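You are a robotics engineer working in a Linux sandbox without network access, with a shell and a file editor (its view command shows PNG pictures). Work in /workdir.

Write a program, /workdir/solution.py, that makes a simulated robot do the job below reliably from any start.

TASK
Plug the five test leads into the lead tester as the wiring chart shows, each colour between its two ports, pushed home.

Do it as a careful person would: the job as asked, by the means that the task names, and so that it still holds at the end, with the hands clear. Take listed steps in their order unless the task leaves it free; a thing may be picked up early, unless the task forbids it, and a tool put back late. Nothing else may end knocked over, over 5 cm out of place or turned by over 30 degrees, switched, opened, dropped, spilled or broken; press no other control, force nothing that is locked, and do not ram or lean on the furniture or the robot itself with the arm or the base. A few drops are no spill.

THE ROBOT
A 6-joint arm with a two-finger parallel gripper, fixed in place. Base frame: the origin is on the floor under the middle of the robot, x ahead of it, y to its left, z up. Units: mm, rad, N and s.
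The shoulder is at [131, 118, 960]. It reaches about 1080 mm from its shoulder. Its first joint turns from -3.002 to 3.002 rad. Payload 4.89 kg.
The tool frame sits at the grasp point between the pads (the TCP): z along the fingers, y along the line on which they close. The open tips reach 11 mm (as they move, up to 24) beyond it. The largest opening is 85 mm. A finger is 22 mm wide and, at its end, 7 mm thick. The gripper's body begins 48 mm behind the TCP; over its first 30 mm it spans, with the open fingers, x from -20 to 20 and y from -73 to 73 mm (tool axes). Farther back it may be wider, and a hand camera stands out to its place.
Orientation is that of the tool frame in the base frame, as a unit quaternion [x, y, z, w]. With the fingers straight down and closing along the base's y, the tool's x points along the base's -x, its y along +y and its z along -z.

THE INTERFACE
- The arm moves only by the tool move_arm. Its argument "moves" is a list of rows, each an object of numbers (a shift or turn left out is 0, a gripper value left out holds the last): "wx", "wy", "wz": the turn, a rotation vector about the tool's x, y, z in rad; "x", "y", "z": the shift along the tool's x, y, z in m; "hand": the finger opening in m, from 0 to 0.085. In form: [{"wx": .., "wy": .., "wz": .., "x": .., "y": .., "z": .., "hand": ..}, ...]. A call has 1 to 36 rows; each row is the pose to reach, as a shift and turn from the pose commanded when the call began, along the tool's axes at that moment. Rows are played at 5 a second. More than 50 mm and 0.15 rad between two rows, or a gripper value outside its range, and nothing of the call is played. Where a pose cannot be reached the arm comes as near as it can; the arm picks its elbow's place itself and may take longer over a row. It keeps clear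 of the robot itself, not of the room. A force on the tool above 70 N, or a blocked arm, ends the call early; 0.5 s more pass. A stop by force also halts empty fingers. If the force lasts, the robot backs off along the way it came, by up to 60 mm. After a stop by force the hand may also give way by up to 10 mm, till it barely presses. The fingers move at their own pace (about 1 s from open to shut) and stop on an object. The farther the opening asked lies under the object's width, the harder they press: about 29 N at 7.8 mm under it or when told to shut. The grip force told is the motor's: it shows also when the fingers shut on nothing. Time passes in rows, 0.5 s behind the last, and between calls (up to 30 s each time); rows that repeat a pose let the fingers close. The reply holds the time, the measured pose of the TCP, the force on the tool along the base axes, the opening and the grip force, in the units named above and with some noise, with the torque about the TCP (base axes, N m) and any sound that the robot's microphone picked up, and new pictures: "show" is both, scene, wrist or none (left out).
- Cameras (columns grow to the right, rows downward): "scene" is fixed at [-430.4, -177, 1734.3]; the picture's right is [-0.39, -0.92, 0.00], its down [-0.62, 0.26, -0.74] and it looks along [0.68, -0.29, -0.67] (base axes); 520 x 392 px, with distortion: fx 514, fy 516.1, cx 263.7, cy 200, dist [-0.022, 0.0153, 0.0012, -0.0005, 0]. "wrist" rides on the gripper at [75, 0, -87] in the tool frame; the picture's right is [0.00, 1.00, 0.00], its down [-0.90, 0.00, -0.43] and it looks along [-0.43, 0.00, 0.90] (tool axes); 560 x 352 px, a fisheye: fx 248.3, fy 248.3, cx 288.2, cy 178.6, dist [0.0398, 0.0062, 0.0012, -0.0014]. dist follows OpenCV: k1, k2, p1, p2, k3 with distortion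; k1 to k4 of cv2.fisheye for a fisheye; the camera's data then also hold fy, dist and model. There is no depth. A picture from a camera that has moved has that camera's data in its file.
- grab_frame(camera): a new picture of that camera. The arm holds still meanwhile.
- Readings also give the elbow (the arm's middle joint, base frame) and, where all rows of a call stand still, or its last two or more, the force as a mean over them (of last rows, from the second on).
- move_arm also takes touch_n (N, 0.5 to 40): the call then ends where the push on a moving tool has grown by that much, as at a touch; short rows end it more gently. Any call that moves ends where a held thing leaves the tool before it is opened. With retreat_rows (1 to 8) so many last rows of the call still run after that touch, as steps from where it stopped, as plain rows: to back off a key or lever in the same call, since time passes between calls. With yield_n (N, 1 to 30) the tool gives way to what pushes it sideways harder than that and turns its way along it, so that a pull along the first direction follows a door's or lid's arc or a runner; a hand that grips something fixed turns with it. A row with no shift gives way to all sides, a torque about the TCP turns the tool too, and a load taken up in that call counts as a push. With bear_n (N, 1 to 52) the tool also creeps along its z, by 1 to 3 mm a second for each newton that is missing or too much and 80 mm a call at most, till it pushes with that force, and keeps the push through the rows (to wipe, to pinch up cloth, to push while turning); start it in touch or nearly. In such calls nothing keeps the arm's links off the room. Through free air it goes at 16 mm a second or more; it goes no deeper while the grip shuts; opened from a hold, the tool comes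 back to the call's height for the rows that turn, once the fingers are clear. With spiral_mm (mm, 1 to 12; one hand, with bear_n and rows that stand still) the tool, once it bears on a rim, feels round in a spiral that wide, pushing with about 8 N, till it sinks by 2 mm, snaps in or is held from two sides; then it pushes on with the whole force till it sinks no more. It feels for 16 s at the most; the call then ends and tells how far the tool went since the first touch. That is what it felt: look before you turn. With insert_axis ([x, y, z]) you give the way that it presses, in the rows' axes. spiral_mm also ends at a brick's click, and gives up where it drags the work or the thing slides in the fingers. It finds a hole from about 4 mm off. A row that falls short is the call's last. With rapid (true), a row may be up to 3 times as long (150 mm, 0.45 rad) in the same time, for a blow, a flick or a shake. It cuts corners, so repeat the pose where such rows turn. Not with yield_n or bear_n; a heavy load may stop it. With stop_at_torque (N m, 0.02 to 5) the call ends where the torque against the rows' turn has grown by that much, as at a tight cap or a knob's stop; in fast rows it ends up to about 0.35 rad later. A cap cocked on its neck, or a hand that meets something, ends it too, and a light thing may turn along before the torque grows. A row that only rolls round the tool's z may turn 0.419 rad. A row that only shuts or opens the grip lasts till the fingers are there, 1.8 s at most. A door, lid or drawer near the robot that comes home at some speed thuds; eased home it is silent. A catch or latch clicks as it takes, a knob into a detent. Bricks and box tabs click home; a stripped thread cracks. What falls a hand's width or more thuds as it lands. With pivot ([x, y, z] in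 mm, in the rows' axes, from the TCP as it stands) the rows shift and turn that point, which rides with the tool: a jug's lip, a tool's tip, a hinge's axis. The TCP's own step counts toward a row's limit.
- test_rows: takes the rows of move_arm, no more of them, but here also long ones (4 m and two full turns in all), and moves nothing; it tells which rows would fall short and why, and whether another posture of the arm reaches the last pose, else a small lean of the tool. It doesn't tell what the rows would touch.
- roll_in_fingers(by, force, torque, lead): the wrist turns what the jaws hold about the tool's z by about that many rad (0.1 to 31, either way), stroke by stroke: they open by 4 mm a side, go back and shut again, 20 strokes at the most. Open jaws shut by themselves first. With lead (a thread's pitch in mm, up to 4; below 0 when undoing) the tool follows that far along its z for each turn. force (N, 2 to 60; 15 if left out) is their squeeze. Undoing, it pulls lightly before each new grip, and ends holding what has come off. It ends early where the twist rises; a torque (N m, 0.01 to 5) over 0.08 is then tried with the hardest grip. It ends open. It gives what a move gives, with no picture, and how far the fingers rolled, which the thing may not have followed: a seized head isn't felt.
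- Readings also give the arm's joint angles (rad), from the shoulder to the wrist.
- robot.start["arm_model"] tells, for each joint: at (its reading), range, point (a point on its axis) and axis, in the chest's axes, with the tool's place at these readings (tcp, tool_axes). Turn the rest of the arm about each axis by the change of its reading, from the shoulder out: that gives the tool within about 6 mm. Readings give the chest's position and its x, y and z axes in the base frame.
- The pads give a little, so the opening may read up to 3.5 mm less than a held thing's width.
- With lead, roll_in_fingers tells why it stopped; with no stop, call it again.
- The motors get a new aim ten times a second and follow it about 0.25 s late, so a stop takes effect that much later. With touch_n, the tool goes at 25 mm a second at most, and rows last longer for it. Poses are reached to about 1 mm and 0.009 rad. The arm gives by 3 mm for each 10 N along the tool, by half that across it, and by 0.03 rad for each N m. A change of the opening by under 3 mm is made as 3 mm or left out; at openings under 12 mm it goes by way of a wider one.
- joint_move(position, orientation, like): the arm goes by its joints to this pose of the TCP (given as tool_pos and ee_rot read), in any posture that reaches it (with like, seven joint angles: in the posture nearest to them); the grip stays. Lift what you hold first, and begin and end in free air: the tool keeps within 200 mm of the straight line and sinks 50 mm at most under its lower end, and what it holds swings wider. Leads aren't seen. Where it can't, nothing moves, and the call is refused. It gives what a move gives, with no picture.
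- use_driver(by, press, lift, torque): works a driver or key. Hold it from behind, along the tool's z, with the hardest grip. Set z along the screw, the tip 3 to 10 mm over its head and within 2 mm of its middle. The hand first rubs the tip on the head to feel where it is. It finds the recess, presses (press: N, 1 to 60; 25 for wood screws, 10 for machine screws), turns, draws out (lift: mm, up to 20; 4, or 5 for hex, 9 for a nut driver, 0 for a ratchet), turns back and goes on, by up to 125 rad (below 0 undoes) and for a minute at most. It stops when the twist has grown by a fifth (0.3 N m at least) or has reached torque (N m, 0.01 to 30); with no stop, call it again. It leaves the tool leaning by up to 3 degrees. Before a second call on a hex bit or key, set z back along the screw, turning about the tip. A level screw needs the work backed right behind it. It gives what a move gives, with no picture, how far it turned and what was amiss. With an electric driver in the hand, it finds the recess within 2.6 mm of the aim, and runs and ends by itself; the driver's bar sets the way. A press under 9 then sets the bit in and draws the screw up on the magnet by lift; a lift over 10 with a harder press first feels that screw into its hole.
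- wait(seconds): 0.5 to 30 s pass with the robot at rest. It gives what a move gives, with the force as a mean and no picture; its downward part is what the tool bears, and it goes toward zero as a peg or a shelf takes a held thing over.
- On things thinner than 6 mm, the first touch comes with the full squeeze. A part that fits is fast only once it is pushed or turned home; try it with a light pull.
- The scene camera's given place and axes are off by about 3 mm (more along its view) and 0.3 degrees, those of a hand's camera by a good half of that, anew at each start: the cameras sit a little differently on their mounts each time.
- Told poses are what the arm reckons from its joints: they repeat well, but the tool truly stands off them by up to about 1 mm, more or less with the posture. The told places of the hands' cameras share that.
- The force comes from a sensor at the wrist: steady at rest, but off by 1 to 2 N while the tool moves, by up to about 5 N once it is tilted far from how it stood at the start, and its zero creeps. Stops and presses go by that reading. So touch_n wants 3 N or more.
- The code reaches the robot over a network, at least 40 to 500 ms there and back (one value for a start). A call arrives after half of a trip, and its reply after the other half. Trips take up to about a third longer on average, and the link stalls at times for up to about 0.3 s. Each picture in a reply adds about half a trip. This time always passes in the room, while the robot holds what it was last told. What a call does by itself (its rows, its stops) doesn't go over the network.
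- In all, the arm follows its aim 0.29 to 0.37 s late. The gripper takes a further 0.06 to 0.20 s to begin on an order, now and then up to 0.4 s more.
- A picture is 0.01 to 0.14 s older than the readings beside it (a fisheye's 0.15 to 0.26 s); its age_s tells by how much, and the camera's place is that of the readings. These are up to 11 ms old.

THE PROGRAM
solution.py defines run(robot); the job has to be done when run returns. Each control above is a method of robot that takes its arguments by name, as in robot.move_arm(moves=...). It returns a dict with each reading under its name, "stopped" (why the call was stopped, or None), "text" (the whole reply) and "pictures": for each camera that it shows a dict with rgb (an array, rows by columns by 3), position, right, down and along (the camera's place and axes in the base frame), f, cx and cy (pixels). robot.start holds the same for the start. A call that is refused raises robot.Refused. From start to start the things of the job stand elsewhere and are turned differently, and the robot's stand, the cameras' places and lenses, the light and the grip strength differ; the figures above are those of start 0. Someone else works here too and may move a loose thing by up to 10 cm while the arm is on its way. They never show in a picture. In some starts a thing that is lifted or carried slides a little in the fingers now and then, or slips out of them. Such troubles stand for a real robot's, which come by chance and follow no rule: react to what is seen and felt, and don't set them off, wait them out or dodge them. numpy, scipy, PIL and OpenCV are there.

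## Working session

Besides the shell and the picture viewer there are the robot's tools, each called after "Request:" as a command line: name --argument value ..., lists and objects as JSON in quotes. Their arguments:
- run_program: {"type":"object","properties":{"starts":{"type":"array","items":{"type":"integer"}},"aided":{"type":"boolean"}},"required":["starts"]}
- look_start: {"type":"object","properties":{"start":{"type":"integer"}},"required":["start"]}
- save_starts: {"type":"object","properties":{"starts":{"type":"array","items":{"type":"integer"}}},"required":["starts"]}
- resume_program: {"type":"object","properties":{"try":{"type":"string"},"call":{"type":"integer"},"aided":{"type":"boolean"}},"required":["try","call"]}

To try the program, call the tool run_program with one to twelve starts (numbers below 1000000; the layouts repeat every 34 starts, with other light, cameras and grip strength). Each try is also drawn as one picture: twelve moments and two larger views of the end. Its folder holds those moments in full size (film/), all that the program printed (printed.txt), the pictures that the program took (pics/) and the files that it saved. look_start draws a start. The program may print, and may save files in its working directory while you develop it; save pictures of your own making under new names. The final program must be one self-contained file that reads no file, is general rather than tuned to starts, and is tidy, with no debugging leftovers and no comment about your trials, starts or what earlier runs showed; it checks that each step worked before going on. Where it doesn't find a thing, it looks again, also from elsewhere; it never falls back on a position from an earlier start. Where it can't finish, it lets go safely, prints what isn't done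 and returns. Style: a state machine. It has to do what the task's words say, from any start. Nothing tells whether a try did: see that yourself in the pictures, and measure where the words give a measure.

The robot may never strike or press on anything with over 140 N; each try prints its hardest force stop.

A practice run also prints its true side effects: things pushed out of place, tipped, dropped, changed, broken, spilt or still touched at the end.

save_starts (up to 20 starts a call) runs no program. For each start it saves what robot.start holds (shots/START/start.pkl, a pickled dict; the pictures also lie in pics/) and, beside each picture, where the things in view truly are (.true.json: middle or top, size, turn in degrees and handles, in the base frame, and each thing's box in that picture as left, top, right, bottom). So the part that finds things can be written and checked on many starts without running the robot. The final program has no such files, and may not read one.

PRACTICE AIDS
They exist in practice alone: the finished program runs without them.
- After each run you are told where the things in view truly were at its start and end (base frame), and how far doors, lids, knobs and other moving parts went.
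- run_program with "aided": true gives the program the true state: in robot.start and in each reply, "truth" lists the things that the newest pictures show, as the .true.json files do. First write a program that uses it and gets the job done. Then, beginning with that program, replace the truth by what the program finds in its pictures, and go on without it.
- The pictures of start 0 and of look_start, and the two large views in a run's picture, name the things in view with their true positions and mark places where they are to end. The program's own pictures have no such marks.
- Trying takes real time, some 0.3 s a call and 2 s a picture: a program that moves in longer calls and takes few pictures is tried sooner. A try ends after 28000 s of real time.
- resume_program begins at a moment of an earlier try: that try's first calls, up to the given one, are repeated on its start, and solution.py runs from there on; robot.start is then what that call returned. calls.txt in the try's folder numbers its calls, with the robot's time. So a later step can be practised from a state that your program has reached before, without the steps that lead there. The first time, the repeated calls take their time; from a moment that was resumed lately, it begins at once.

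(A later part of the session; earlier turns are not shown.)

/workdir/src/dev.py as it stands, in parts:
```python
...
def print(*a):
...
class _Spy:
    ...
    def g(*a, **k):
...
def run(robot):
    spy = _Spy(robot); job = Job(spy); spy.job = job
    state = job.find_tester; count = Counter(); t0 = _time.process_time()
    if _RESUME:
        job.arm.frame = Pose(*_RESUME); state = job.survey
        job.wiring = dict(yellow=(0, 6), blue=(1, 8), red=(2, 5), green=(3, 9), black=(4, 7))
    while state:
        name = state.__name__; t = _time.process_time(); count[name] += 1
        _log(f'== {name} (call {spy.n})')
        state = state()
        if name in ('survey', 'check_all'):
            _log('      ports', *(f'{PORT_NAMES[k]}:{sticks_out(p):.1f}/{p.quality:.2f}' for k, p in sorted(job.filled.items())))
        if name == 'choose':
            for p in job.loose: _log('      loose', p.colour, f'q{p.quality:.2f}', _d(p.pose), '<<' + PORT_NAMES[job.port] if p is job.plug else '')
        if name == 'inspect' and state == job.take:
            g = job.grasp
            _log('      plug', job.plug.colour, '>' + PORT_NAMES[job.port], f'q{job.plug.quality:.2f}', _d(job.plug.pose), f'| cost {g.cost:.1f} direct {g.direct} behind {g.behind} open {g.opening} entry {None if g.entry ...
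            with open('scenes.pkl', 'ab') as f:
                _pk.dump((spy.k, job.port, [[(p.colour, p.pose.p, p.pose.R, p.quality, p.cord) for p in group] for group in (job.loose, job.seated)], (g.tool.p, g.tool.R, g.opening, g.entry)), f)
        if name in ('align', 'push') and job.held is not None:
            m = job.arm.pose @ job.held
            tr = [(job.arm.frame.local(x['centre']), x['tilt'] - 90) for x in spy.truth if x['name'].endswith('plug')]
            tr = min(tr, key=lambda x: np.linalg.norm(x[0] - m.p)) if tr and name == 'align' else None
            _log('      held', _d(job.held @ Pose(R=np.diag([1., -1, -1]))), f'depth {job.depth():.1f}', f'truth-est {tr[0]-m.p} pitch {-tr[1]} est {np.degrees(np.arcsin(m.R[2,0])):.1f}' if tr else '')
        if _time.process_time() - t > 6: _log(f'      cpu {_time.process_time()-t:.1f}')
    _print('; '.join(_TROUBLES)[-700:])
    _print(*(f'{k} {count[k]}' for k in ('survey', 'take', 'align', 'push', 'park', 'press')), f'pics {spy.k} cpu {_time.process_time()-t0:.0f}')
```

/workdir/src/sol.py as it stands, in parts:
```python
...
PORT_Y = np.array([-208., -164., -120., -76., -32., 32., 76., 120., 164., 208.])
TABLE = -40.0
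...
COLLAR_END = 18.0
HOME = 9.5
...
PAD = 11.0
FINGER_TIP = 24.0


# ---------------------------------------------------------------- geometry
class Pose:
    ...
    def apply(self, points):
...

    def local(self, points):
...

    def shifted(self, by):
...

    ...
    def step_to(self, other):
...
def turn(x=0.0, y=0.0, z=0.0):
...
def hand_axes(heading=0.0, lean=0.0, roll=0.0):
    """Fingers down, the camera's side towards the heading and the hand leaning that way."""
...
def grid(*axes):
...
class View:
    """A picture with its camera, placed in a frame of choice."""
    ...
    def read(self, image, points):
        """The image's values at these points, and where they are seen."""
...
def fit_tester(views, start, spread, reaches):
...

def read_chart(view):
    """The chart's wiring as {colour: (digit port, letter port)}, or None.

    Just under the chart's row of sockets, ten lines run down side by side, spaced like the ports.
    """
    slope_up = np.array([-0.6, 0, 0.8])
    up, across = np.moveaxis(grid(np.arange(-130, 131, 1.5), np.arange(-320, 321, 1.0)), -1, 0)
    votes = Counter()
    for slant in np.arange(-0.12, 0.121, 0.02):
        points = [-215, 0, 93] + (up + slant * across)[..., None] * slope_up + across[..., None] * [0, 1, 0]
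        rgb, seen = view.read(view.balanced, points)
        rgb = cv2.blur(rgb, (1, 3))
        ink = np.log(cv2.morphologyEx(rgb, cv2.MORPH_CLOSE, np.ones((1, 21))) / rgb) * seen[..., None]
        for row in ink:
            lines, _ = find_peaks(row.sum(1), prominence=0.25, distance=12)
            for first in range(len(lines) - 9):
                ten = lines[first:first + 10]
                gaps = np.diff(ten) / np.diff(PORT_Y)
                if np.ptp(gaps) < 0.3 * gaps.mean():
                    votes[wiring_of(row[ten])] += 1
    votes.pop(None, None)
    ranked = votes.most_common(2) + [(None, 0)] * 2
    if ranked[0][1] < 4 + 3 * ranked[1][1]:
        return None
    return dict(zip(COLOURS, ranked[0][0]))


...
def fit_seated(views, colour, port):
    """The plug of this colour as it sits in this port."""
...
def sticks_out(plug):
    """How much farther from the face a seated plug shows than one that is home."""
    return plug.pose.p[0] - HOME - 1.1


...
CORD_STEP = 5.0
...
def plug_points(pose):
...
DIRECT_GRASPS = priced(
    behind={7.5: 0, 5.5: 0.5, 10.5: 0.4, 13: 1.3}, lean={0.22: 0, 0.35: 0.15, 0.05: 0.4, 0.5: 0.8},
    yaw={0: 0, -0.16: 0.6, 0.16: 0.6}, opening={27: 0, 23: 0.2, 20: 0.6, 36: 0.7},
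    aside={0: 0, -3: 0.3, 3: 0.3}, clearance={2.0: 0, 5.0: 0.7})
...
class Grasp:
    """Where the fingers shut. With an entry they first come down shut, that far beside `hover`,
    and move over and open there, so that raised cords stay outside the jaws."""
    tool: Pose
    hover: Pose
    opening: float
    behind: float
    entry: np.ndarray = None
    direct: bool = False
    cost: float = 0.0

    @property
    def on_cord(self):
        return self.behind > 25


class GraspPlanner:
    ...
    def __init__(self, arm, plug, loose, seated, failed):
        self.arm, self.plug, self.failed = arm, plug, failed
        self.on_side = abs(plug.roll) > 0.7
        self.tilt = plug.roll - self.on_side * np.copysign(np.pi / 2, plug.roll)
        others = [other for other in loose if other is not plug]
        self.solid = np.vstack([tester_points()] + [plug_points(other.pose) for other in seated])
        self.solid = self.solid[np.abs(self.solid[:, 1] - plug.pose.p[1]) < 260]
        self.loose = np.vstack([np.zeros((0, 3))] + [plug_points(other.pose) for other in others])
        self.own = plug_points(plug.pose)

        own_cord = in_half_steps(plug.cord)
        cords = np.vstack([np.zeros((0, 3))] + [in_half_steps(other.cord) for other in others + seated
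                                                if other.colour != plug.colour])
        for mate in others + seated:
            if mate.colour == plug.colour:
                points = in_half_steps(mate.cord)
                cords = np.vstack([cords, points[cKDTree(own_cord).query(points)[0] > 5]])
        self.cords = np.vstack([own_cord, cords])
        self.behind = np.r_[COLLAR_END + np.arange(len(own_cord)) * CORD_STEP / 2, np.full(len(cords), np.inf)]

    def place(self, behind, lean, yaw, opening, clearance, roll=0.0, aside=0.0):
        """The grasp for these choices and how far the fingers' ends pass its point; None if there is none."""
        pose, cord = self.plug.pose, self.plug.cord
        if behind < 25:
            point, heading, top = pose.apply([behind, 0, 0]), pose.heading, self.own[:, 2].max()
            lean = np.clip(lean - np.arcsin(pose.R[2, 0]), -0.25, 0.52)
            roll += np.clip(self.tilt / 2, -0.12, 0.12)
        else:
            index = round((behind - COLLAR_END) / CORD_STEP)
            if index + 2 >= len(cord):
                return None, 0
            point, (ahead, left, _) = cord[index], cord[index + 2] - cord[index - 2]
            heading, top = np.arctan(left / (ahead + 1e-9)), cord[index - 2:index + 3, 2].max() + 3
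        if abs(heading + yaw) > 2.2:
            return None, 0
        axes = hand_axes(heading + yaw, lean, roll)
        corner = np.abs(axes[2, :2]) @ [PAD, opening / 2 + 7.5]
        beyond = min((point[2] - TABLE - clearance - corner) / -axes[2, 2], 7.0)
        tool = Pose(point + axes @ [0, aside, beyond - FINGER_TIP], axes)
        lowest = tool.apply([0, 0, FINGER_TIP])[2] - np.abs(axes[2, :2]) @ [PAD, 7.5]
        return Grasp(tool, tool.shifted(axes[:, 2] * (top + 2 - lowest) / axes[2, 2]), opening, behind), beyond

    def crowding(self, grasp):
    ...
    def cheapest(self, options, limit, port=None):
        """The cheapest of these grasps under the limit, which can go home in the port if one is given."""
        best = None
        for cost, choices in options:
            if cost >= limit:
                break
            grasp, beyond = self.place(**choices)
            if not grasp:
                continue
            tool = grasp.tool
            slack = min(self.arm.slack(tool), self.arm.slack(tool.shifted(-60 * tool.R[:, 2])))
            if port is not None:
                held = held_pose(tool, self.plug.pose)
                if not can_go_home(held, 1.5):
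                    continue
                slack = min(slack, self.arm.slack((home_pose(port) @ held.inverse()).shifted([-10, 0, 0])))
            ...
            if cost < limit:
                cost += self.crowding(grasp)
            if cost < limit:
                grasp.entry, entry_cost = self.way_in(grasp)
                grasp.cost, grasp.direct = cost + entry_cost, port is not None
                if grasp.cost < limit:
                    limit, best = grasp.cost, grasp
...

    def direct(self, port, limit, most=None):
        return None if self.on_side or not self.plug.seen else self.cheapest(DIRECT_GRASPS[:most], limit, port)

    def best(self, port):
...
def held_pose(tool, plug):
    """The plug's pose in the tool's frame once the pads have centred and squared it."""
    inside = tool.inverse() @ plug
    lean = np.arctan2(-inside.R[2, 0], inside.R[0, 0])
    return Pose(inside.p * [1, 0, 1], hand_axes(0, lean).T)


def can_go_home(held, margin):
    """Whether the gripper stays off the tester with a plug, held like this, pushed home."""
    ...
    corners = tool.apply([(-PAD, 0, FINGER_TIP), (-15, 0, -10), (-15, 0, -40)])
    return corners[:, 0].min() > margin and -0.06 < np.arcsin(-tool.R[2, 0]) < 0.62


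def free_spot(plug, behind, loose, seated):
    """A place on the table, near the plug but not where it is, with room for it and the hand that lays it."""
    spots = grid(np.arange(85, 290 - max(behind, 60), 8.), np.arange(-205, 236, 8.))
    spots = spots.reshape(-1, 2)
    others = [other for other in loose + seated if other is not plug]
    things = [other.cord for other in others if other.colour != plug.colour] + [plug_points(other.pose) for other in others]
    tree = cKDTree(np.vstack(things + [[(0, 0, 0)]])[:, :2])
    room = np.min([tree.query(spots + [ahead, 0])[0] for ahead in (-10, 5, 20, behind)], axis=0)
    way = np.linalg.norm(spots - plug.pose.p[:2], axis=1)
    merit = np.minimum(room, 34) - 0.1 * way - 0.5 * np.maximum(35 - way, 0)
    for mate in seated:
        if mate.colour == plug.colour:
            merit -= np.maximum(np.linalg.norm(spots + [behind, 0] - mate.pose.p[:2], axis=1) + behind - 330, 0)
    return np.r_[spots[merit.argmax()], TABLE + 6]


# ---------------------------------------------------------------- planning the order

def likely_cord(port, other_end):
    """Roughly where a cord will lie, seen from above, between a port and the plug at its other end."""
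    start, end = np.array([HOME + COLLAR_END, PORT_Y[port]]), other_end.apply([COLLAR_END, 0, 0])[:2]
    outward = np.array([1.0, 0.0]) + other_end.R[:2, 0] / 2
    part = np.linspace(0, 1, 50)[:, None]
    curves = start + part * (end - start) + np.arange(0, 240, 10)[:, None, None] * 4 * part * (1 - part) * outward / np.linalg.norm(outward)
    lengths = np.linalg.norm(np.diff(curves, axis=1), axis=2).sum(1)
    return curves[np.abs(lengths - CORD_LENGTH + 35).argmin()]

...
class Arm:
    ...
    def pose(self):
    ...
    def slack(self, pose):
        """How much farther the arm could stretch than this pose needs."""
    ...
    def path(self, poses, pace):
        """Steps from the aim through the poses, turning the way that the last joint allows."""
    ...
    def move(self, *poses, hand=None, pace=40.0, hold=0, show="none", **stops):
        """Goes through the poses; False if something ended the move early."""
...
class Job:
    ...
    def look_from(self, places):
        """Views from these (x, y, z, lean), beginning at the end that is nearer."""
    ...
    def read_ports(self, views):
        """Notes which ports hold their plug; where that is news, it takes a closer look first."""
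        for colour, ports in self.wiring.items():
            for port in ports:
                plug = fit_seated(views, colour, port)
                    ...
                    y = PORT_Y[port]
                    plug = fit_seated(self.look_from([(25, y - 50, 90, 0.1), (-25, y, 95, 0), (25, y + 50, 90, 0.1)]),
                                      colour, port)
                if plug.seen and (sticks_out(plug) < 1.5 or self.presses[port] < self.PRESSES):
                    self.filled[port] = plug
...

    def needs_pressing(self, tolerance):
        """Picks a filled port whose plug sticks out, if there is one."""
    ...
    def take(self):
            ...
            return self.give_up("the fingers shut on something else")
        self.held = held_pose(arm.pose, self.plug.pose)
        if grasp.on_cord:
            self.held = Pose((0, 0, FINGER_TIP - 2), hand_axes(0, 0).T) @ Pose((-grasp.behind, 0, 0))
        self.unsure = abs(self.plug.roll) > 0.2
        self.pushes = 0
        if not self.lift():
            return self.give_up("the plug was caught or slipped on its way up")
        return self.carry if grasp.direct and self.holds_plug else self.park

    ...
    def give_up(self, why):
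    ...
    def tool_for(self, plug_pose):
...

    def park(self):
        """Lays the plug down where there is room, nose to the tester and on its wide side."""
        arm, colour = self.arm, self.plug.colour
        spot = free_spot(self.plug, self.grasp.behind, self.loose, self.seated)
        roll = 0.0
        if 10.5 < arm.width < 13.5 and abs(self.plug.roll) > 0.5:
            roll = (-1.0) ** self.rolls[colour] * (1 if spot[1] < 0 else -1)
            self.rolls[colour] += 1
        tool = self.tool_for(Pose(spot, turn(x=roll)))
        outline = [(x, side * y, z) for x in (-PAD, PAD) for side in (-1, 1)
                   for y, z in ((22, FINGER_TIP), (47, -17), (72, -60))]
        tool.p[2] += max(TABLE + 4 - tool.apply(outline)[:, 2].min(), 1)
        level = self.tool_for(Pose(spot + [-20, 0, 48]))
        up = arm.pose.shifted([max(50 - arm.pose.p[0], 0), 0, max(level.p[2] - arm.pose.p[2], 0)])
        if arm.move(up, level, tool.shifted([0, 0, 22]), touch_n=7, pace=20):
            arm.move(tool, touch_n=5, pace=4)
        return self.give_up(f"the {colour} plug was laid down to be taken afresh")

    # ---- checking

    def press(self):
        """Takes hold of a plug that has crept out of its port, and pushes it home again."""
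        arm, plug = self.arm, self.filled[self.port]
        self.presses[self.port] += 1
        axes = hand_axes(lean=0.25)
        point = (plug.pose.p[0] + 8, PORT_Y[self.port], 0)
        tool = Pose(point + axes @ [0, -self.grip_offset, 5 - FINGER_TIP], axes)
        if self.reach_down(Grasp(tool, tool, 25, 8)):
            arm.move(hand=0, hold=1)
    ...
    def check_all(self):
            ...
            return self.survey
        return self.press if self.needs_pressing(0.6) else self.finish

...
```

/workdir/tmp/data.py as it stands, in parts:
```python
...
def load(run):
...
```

View /workdir/tmp/m.png

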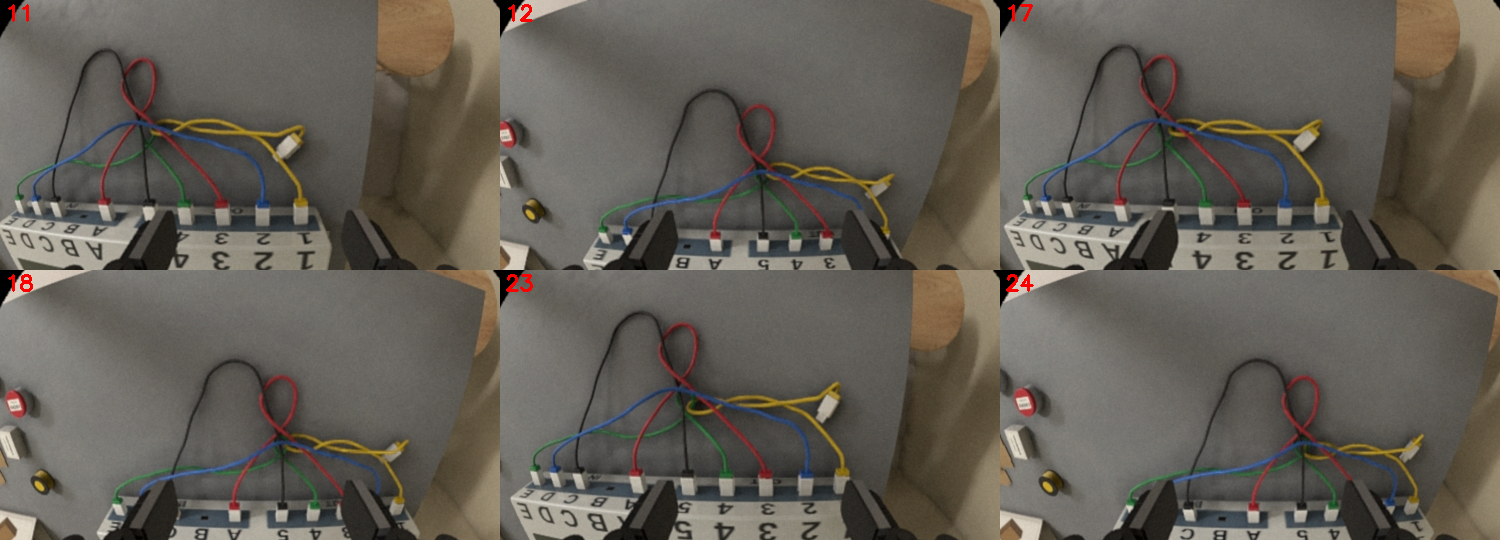

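```bash
cd /workdir/tmp; cat > t_out.py <<'E'
from data import *
import re
W=dict(yellow=(0, 6), blue=(1, 8), red=(2, 5), green=(3, 9), black=(4, 7))
def onface(v):
    f=fit_tester([v],Pose(),1.5,(4,3,2,1.5,1.5))
    w=View(v.picture,v.frame@f.pose,v.frame@v.tool,v.opening)
    return w,f
for run in ('011_start0','011_start1','011_start8','011_start3'):
    view=load(run); L=open(f'/workdir/runs/{run}/log.txt').read()
    blocks=[b for b in L.split('== ') if b.startswith(('check_all','survey'))]
    for b in blocks[-3:]:
        ids=[int(x) for x in re.findall(r'PIC (\d+)',b)][:4 if b.startswith('check') else 3]
        vs=[view(k) for k in ids]; ws=[onface(v) for v in vs]
        tr={}
        for k in ids:
            for x in view.replies[k].get('truth',[]):
                if x['name'].endswith('plug'):
                    p=vs[0].frame.local(x['centre']); tr[np.abs(PORT_Y-p[1]).argmin()]=p[0]
        rows=[]
        for port in range(10):
            c=next(c for c in W if port in W[c])
            a=fit_seated(vs,c,port); bb=fit_seated([w for w,_ in ws],c,port)
            rows.append((tr.get(port,np.nan)-HOME,a.pose.p[0]-HOME,bb.pose.p[0]-HOME,bb.quality))
        rows=np.array(rows); np.set_printoptions(precision=1)
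        print(run,b[:6],ids,[f'{f.quality:.2f}/{f.support:.0f}' for _,f in ws]); print(rows.T[:3])
E
python3 t_out.py
```

```text
011_start0 survey [91, 92, 93] ['0.38/63', '0.42/39', '0.38/63']
[[ 3.1 -0.1 -0.2 -0.3  0.6  0.4 -0.7 -0.9  0.  -1.1]
 [ 2.3  0.6  0.5  0.4  0.3  0.4  0.3  0.1  0.  -0.3]
 [ 1.8  0.6  0.7  0.6  0.6  0.8  0.9  0.4  0.5  0.2]]
011_start0 check_ [94, 95, 96, 97] ['0.41/71', '0.42/81', '0.42/81', '0.43/69']
[[ 3.1 -0.1 -0.2 -0.3  0.6  0.4 -0.7 -0.9  0.  -1.1]
 [ 2.3  0.2  0.  -0.2 -0.3 -0.3 -0.3 -0.5 -0.4 -0.6]
 [ 2.2  0.5  0.4  0.3  0.3  0.4  0.4  0.3  0.5  0.3]]
011_start0 check_ [98, 99, 100, 101] ['0.43/74', '0.42/81', '0.43/82', '0.43/69']
[[ 1.1 -0.1 -0.2 -0.3  0.6  0.4 -0.7 -0.9  0.  -1.1]
 [ 0.2  0.1 -0.  -0.1 -0.2 -0.2 -0.3 -0.3 -0.3 -0.6]
 [ 0.5  0.5  0.4  0.3  0.3  0.4  0.4  0.4  0.5  0.2]]
011_start1 survey [81, 82, 83] ['0.38/63', '0.53/51', '0.38/63']
[[-2.9 -2.8 -2.7 -3.5  nan -2.2 -3.1 -3.  -2.8 87.5]
 [-0.4 -0.3 -0.3 -0.3  0.7 -0.3 -0.3 -0.4 -0.4 -0.4]
 [ 0.5  0.6  0.6  0.6  1.1  0.6  0.5  0.3  0.1  0.2]]
011_start1 survey [88, 89, 90] ['0.40/65', '0.39/36', '0.40/67']
[[-2.9 -2.8 -2.7 -3.5 -3.4 -2.2 -3.1 -3.  -2.8 -1.7]
 [-0.2  0.4  0.3 -0.  -0.3 -0.4 -0.1 -1.4 -1.5 -1.1]
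 [ 0.5  0.7  0.8  0.6  0.4  0.4  0.6  0.5  0.5  0.3]]
011_start1 check_ [91, 92, 93, 94] ['0.42/68', '0.45/85', '0.46/87', '0.43/74']
[[-2.9 -2.8 -2.7 -3.5 -3.4 -2.2 -3.1 -3.  -2.8 -1.7]
 [-0.7 -0.4 -0.2 -0.5 -0.6 -0.5 -0.3 -0.1 -0.2  0.1]
 [ 0.4  0.7  0.7  0.4  0.2  0.2  0.2  0.2  0.1  0.3]]
011_start8 survey [79, 80, 81] ['0.44/73', '0.40/38', '0.42/68']
[[ -0.6   0.4  -0.7  -0.8   0.1  -1.   -1.  140.9  -1.2  -0.3]
 [  0.5   0.5   0.3   0.4   0.3   0.4   0.6   2.1   0.5   0.3]
 [  0.7   0.8   0.8   0.7   0.4   0.4   0.5   1.8   0.   -0. ]]
011_start8 survey [86, 87, 88] ['0.39/65', '0.45/40', '0.40/66']
[[-0.6  0.4 -0.7 -0.8  0.1 -1.  -1.  -0.1 -1.2 -0.3]
 [ 0.3  0.4  0.3  0.3  0.2  0.2  0.3  0.4  0.3  0.3]
 [ 0.5  0.6  0.7  0.7  0.6  0.4  0.7  0.6  0.6  0.4]]
011_start8 check_ [89, 90, 91, 92] ['0.44/76', '0.45/85', '0.45/86', '0.44/70']
[[-0.6  0.4 -0.7 -0.8  0.1 -1.  -1.  -0.1 -1.2 -0.3]
 [ 0.   0.  -0.1 -0.2 -0.2 -0.2 -0.3 -0.5 -0.5 -0.4]
 [ 0.5  0.6  0.4  0.3  0.3  0.3  0.3  0.2  0.3  0.2]]
011_start3 survey [299, 300, 301] ['0.40/64', '0.52/51', '0.39/65']
[[-0.2 -2.1 -1.1 -1.1 -1.  -1.9  nan -1.9 -0.8  2.2]
 [ 2.1  0.7  1.   0.7  0.8  0.1  6.4  0.6  0.9  3.1]
 [ 1.7  0.6  0.7  0.4  0.5  0.1  6.   0.6  0.6  3.4]]
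011_start3 survey [305, 306, 307] ['0.44/72', '0.50/48', '0.43/71']
[[-0.2 -2.1 -1.1 -1.1 -1.  -1.9  nan -1.9 -0.8  2.2]
 [ 2.2  0.9  1.1  0.8  0.6  0.9  1.8  0.5  0.6  2.9]
 [ 2.2  1.1  1.2  0.8  0.8  1.   1.8  0.3  0.9  3.1]]Traceback (most recent call last):
  File "/workdir/tmp/t_out.py", line 22, in <module>
    a=fit_seated(vs,c,port); bb=fit_seated([w for w,_ in ws],c,port)
  File "/workdir/src/sol.py", line 553, in fit_seated
    fit = max((fit_shape(views, outline, home.shifted([out, 0, 0]), (4, 1, 0.5, 0.02, 0.04, 0.03),
                         (3, 2, 1.5, 1.5)) for out in (0, 5)), key=lambda fit: fit.quality)
  File "/workdir/src/sol.py", line 553, in <genexpr>
    fit = max((fit_shape(views, outline, home.shifted([out, 0, 0]), (4, 1, 0.5, 0.02, 0.04, 0.03),
               ~~~~~~~~~^^^^^^^^^^^^^^^^^^^^^^^^^^^^^^^^^^^^^^^^^^^^^^^^^^^^^^^^^^^^^^^^^^^^^^^^^^
                         (3, 2, 1.5, 1.5)) for out in (0, 5)), key=lambda fit: fit.quality)
                         ^^^^^^^^^^^^^^^^^
  File "/workdir/src/sol.py", line 269, in fit_shape
    slopes, found, clearness = (np.concatenate(part) for part in
    ^^^^^^^^^^^^^^^^^^^^^^^^
ValueError: not enough values to unpack (expected 3, got 0)
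```

```bash
cd /workdir/src; python3 - <<'E'
import re
def sub(f,a,b):
    s=open(f).read(); assert s.count(a)==1,(f,a,s.count(a)); open(f,'w').write(s.replace(a,b))
sub('c_tester.py','''def read_chart(view):''','''def trued(view):
    """The view with its camera's place corrected by the tester's face, if it shows enough of that."""
    face = fit_tester([view], Pose(), 1.5, (4, 3, 2, 1.5, 1.5))
    return View(view.picture, view.frame @ face.pose, view.frame @ view.tool, view.opening) if face.support > 20 else view


def read_chart(view):''')
sub('d_plugs.py','HOME - 1.1','HOME - 0.45')
sub('h_job.py','''takes a closer look first."""
''','''takes a closer look first."""
        views = [trued(view) for view in views]
''')
sub('h_job.py','''                    plug = fit_seated(self.look_from([(25, y - 50, 90, 0.1), (-25, y, 95, 0), (25, y + 50, 90, 0.1)]),
                                      colour, port)
''','''                    close = self.look_from([(25, y - 50, 90, 0.1), (-25, y, 95, 0), (25, y + 50, 90, 0.1)])
                    plug = fit_seated([trued(view) for view in close], colour, port)
''')
sub('h_job.py','self.needs_pressing(0.6)','self.needs_pressing(0.7)')
# rolled plugs
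sub('f_plan.py','''        self.on_side = abs(plug.roll) > 0.7
        self.tilt = plug.roll - self.on_side * np.copysign(np.pi / 2, plug.roll)
''','')
sub('f_plan.py','''    def place(self, behind, lean, yaw, opening, clearance, roll=0.0, aside=0.0):
        """The grasp for these choices and how far the fingers' ends pass its point; None if there is none."""
        pose, cord = self.plug.pose, self.plug.cord
        if behind < 25:
            point, heading, top = pose.apply([behind, 0, 0]), pose.heading, self.own[:, 2].max()
            lean = np.clip(lean - np.arcsin(pose.R[2, 0]), -0.25, 0.52)
            roll += np.clip(self.tilt / 2, -0.12, 0.12)
        else:
            index = round((behind - COLLAR_END) / CORD_STEP)
            if index + 2 >= len(cord):
                return None, 0
            point, (ahead, left, _) = cord[index], cord[index + 2] - cord[index - 2]
            heading, top = np.arctan(left / (ahead + 1e-9)), cord[index - 2:index + 3, 2].max() + 3
        if abs(heading + yaw) > 2.2:
            return None, 0
        axes = hand_axes(heading + yaw, lean, roll)
''','''    def place(self, behind, lean, yaw, opening, clearance, roll=0.0, aside=0.0, direct=False):
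        """The grasp for these choices and how far the fingers' ends pass its point; None if there is none."""
        pose, cord = self.plug.pose, self.plug.cord
        if behind < 25:
            point, heading, top = pose.apply([behind, 0, 0]), pose.heading, self.own[:, 2].max()
            lean -= np.arcsin(pose.R[2, 0])
            tilt = self.plug.roll
            if abs(tilt) > 0.75 and not direct:
                tilt -= np.copysign(np.pi / 2, tilt)
            roll += np.interp(abs(tilt), (0, 0.3, 0.55, 0.95), (0, 0.14, 0.18, 0.45)) * np.sign(tilt)
        else:
            index = round((behind - COLLAR_END) / CORD_STEP)
            if index + 2 >= len(cord):
                return None, 0
            point, (ahead, left, _) = cord[index], cord[index + 2] - cord[index - 2]
            heading, top = np.arctan2(left, ahead), cord[index - 2:index + 3, 2].max() + 3
        heading += yaw
        facing = Pose(point, turn(z=heading))
        if abs(heading) > (MOST_HEADING if behind < 25 else 1.8):
            heading, roll = heading - np.copysign(np.pi, heading), -roll
        axes = hand_axes(heading, np.clip(lean, -0.25, 0.52), roll)
''')
sub('f_plan.py','''        return Grasp(tool, tool.shifted(axes[:, 2] * (top + 2 - lowest) / axes[2, 2]), opening, behind), beyond
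''','''        hover = tool.shifted(axes[:, 2] * (top + 2 - lowest) / axes[2, 2])
        return Grasp(tool, hover, opening, behind, pose if behind < 25 else facing @ Pose((-behind, 0, 0))), beyond
''')
sub('f_plan.py','''    and move over and open there, so that raised cords stay outside the jaws."""
    tool: Pose
    hover: Pose
    opening: float
    behind: float
    entry: np.ndarray = None
    direct: bool = False
''','''    and move over and open there, so that raised cords stay outside the jaws.
    `plug` is the plug's pose, as it would be on a straight cord if the cord is what they take."""
    tool: Pose
    hover: Pose
    opening: float
    behind: float
    plug: Pose = None
    entry: np.ndarray = None
''')
sub('f_plan.py','self.place(**choices)','self.place(**choices, direct=port is not None)')
sub('f_plan.py','''                grasp.cost, grasp.direct = cost + entry_cost, port is not None
''','''                grasp.cost = cost + entry_cost
''')
sub('f_plan.py','''        return None if self.on_side or not self.plug.seen else self.cheapest(DIRECT_GRASPS[:most], limit, port)
''','''        return self.cheapest(DIRECT_GRASPS[:most], limit, port) if self.plug.seen and abs(self.plug.roll) < 1.02 else None
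''')
sub('f_plan.py','''    lean = np.arctan2(-inside.R[2, 0], inside.R[0, 0])
    return Pose(inside.p * [1, 0, 1], hand_axes(0, lean).T)
''','''    ahead, _, deep = inside.R[:, 0]
    backwards = ahead < 0
    lean = np.arctan2(-deep, abs(ahead)) * (-1 if backwards else 1)
    return Pose(inside.p * [1, 0, 1], hand_axes(np.pi * backwards, lean).T)
''')
sub('f_plan.py','''    return corners[:, 0].min() > margin and -0.06''','''    return held.R[0, 0] > 0 and corners[:, 0].min() > margin and -0.06''')
sub('a_head.py','''FINGER_TIP = 24.0
''','''FINGER_TIP = 24.0
MOST_HEADING = 2.2
''')
s=open('f_plan.py').read()
a=s.index('def free_spot'); b=s.index('# ---------------------------------------------------------------- planning the order')
s=s[:a]+'''def free_spot(plug, behind, loose, seated):
    """A pose on the table, near the plug but not where it is, with room for it and the hand that lays it.

    It draws the cord out rather than folding it up, and points the plug's back along the cord.
    """
    spots = grid(np.arange(85, 290 - max(behind, 60), 8.), np.arange(-205, 236, 8.))
    spots = spots.reshape(-1, 2)
    trailing = plug.cord[:int(max(behind, 0) / CORD_STEP) + 28][-1, :2] - spots
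    headings = np.clip(np.arctan2(trailing[:, 1], np.maximum(trailing[:, 0], -40) + 50), -1.2, 1.2)
    back = np.column_stack([np.cos(headings), np.sin(headings)])
    others = [other for other in loose + seated if other is not plug]
    things = [other.cord for other in others if other.colour != plug.colour] + [plug_points(other.pose) for other in others]
    things += [other.cord[:14] for other in others]
    tree = cKDTree(np.vstack(things + [[(0, 0, 0)]])[:, :2])
    room = np.min([tree.query(spots + along * back)[0] for along in (-10, 5, 20, behind)], axis=0)
    way = np.linalg.norm(spots - plug.pose.p[:2], axis=1)
    merit = (np.minimum(room, 34) - 0.1 * way - 0.5 * np.maximum(35 - way, 0)
             + 0.1 * np.minimum(np.linalg.norm(trailing, axis=1), 130))
    for mate in seated:
        if mate.colour == plug.colour:
            merit -= np.maximum(np.linalg.norm(spots + behind * back - mate.pose.p[:2], axis=1) + behind - 330, 0)
    best = merit.argmax()
    return Pose(np.r_[spots[best], TABLE + 6], turn(z=headings[best]))


'''+s[b:]
open('f_plan.py','w').write(s)
sub('h_job.py','''        self.held = held_pose(arm.pose, self.plug.pose)
        if grasp.on_cord:
            self.held = Pose((0, 0, FINGER_TIP - 2), hand_axes(0, 0).T) @ Pose((-grasp.behind, 0, 0))
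        self.unsure = abs(self.plug.roll) > 0.2
''','''        self.held = held_pose(arm.pose, grasp.plug)
        self.unsure = abs(self.plug.roll) > 0.2
''')
sub('h_job.py','self.carry if grasp.direct and self.holds_plug else self.park','self.carry if self.holds_plug and can_go_home(self.held, 1) else self.park')
s=open('h_job.py').read()
a=s.index('    def park(self):'); b=s.index('    # ---- checking')
s=s[:a]+'''    def park(self):
        """Lays the plug down where there is room."""
        arm, colour = self.arm, self.plug.colour
        spot = free_spot(self.plug, self.grasp.behind, self.loose, self.seated)
        tool = next((tool for tool in self.ways_to_lay(spot) if arm.slack(tool.shifted(-60 * tool.R[:, 2])) > 12
                     and abs(tool.heading) < MOST_HEADING), None)
        if tool:
            level = Pose(tool.p + [-20, 0, 48], hand_axes(tool.heading, 0.2))
            up = arm.pose.shifted([max(50 - arm.pose.p[0], 0), 0, max(level.p[2] - arm.pose.p[2], 0)])
            if arm.move(up, level, tool.shifted([0, 0, 22]), touch_n=7, pace=20):
                arm.move(tool, touch_n=5, pace=4)
        return self.give_up(f"the {colour} plug was laid down to be taken afresh")

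    def ways_to_lay(self, spot):
        """Tool poses that lay the plug on a spot, best first; one held by its narrow sides is tipped over."""
        rolls, swing = [0.0], 0.0
        if 10.5 < self.arm.width < 13.5 and abs(self.plug.roll) > 0.5:
            self.rolls[self.plug.colour] += 1
            count = self.rolls[self.plug.colour]
            tip = np.copysign(1.0, -self.plug.roll) * (-1 if count % 4 == 0 else 1)
            rolls, swing = [tip, -tip, 0.0], (0.7, 0, -0.7)[count % 3]
        outline = [(x, side * y, z) for x in (-PAD, PAD) for side in (-1, 1)
                   for y, z in ((22, FINGER_TIP), (47, -17), (72, -60))]
        for roll, yaw in itertools.product(rolls, (swing, 0, -0.6, 0.6, -1.2, 1.2, -1.8, 1.8)):
            tool = self.tool_for(spot @ Pose(R=turn(z=yaw) @ turn(x=roll)))
            yield tool.shifted([0, 0, max(TABLE + 4 - tool.apply(outline)[:, 2].min(), 1)])

'''+s[b:]
open('h_job.py','w').write(s)
sub('dev.py',"direct {g.direct} ","")
E
sh build.sh dev; python3 - <<'E'
import sys; sys.path.insert(0,'/workdir/src')
from sol import *
np.set_printoptions(suppress=True,precision=2)
for hh,ph in ((0.3,0.3),(-0.5,np.pi-0.5)):
    tool=Pose((10,5,-10),hand_axes(hh,0.25)); plug=Pose((0,5,-34),turn(z=ph)@turn(y=0.1))
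    h=held_pose(tool,plug); q=tool@h; print(plug.step_to(q), can_go_home(h,1))
E
```

```text
[ 0.   -2.96  0.    0.   -0.    0.  ] True
[ 0.   -4.79  0.   -0.    0.    0.  ] False
```

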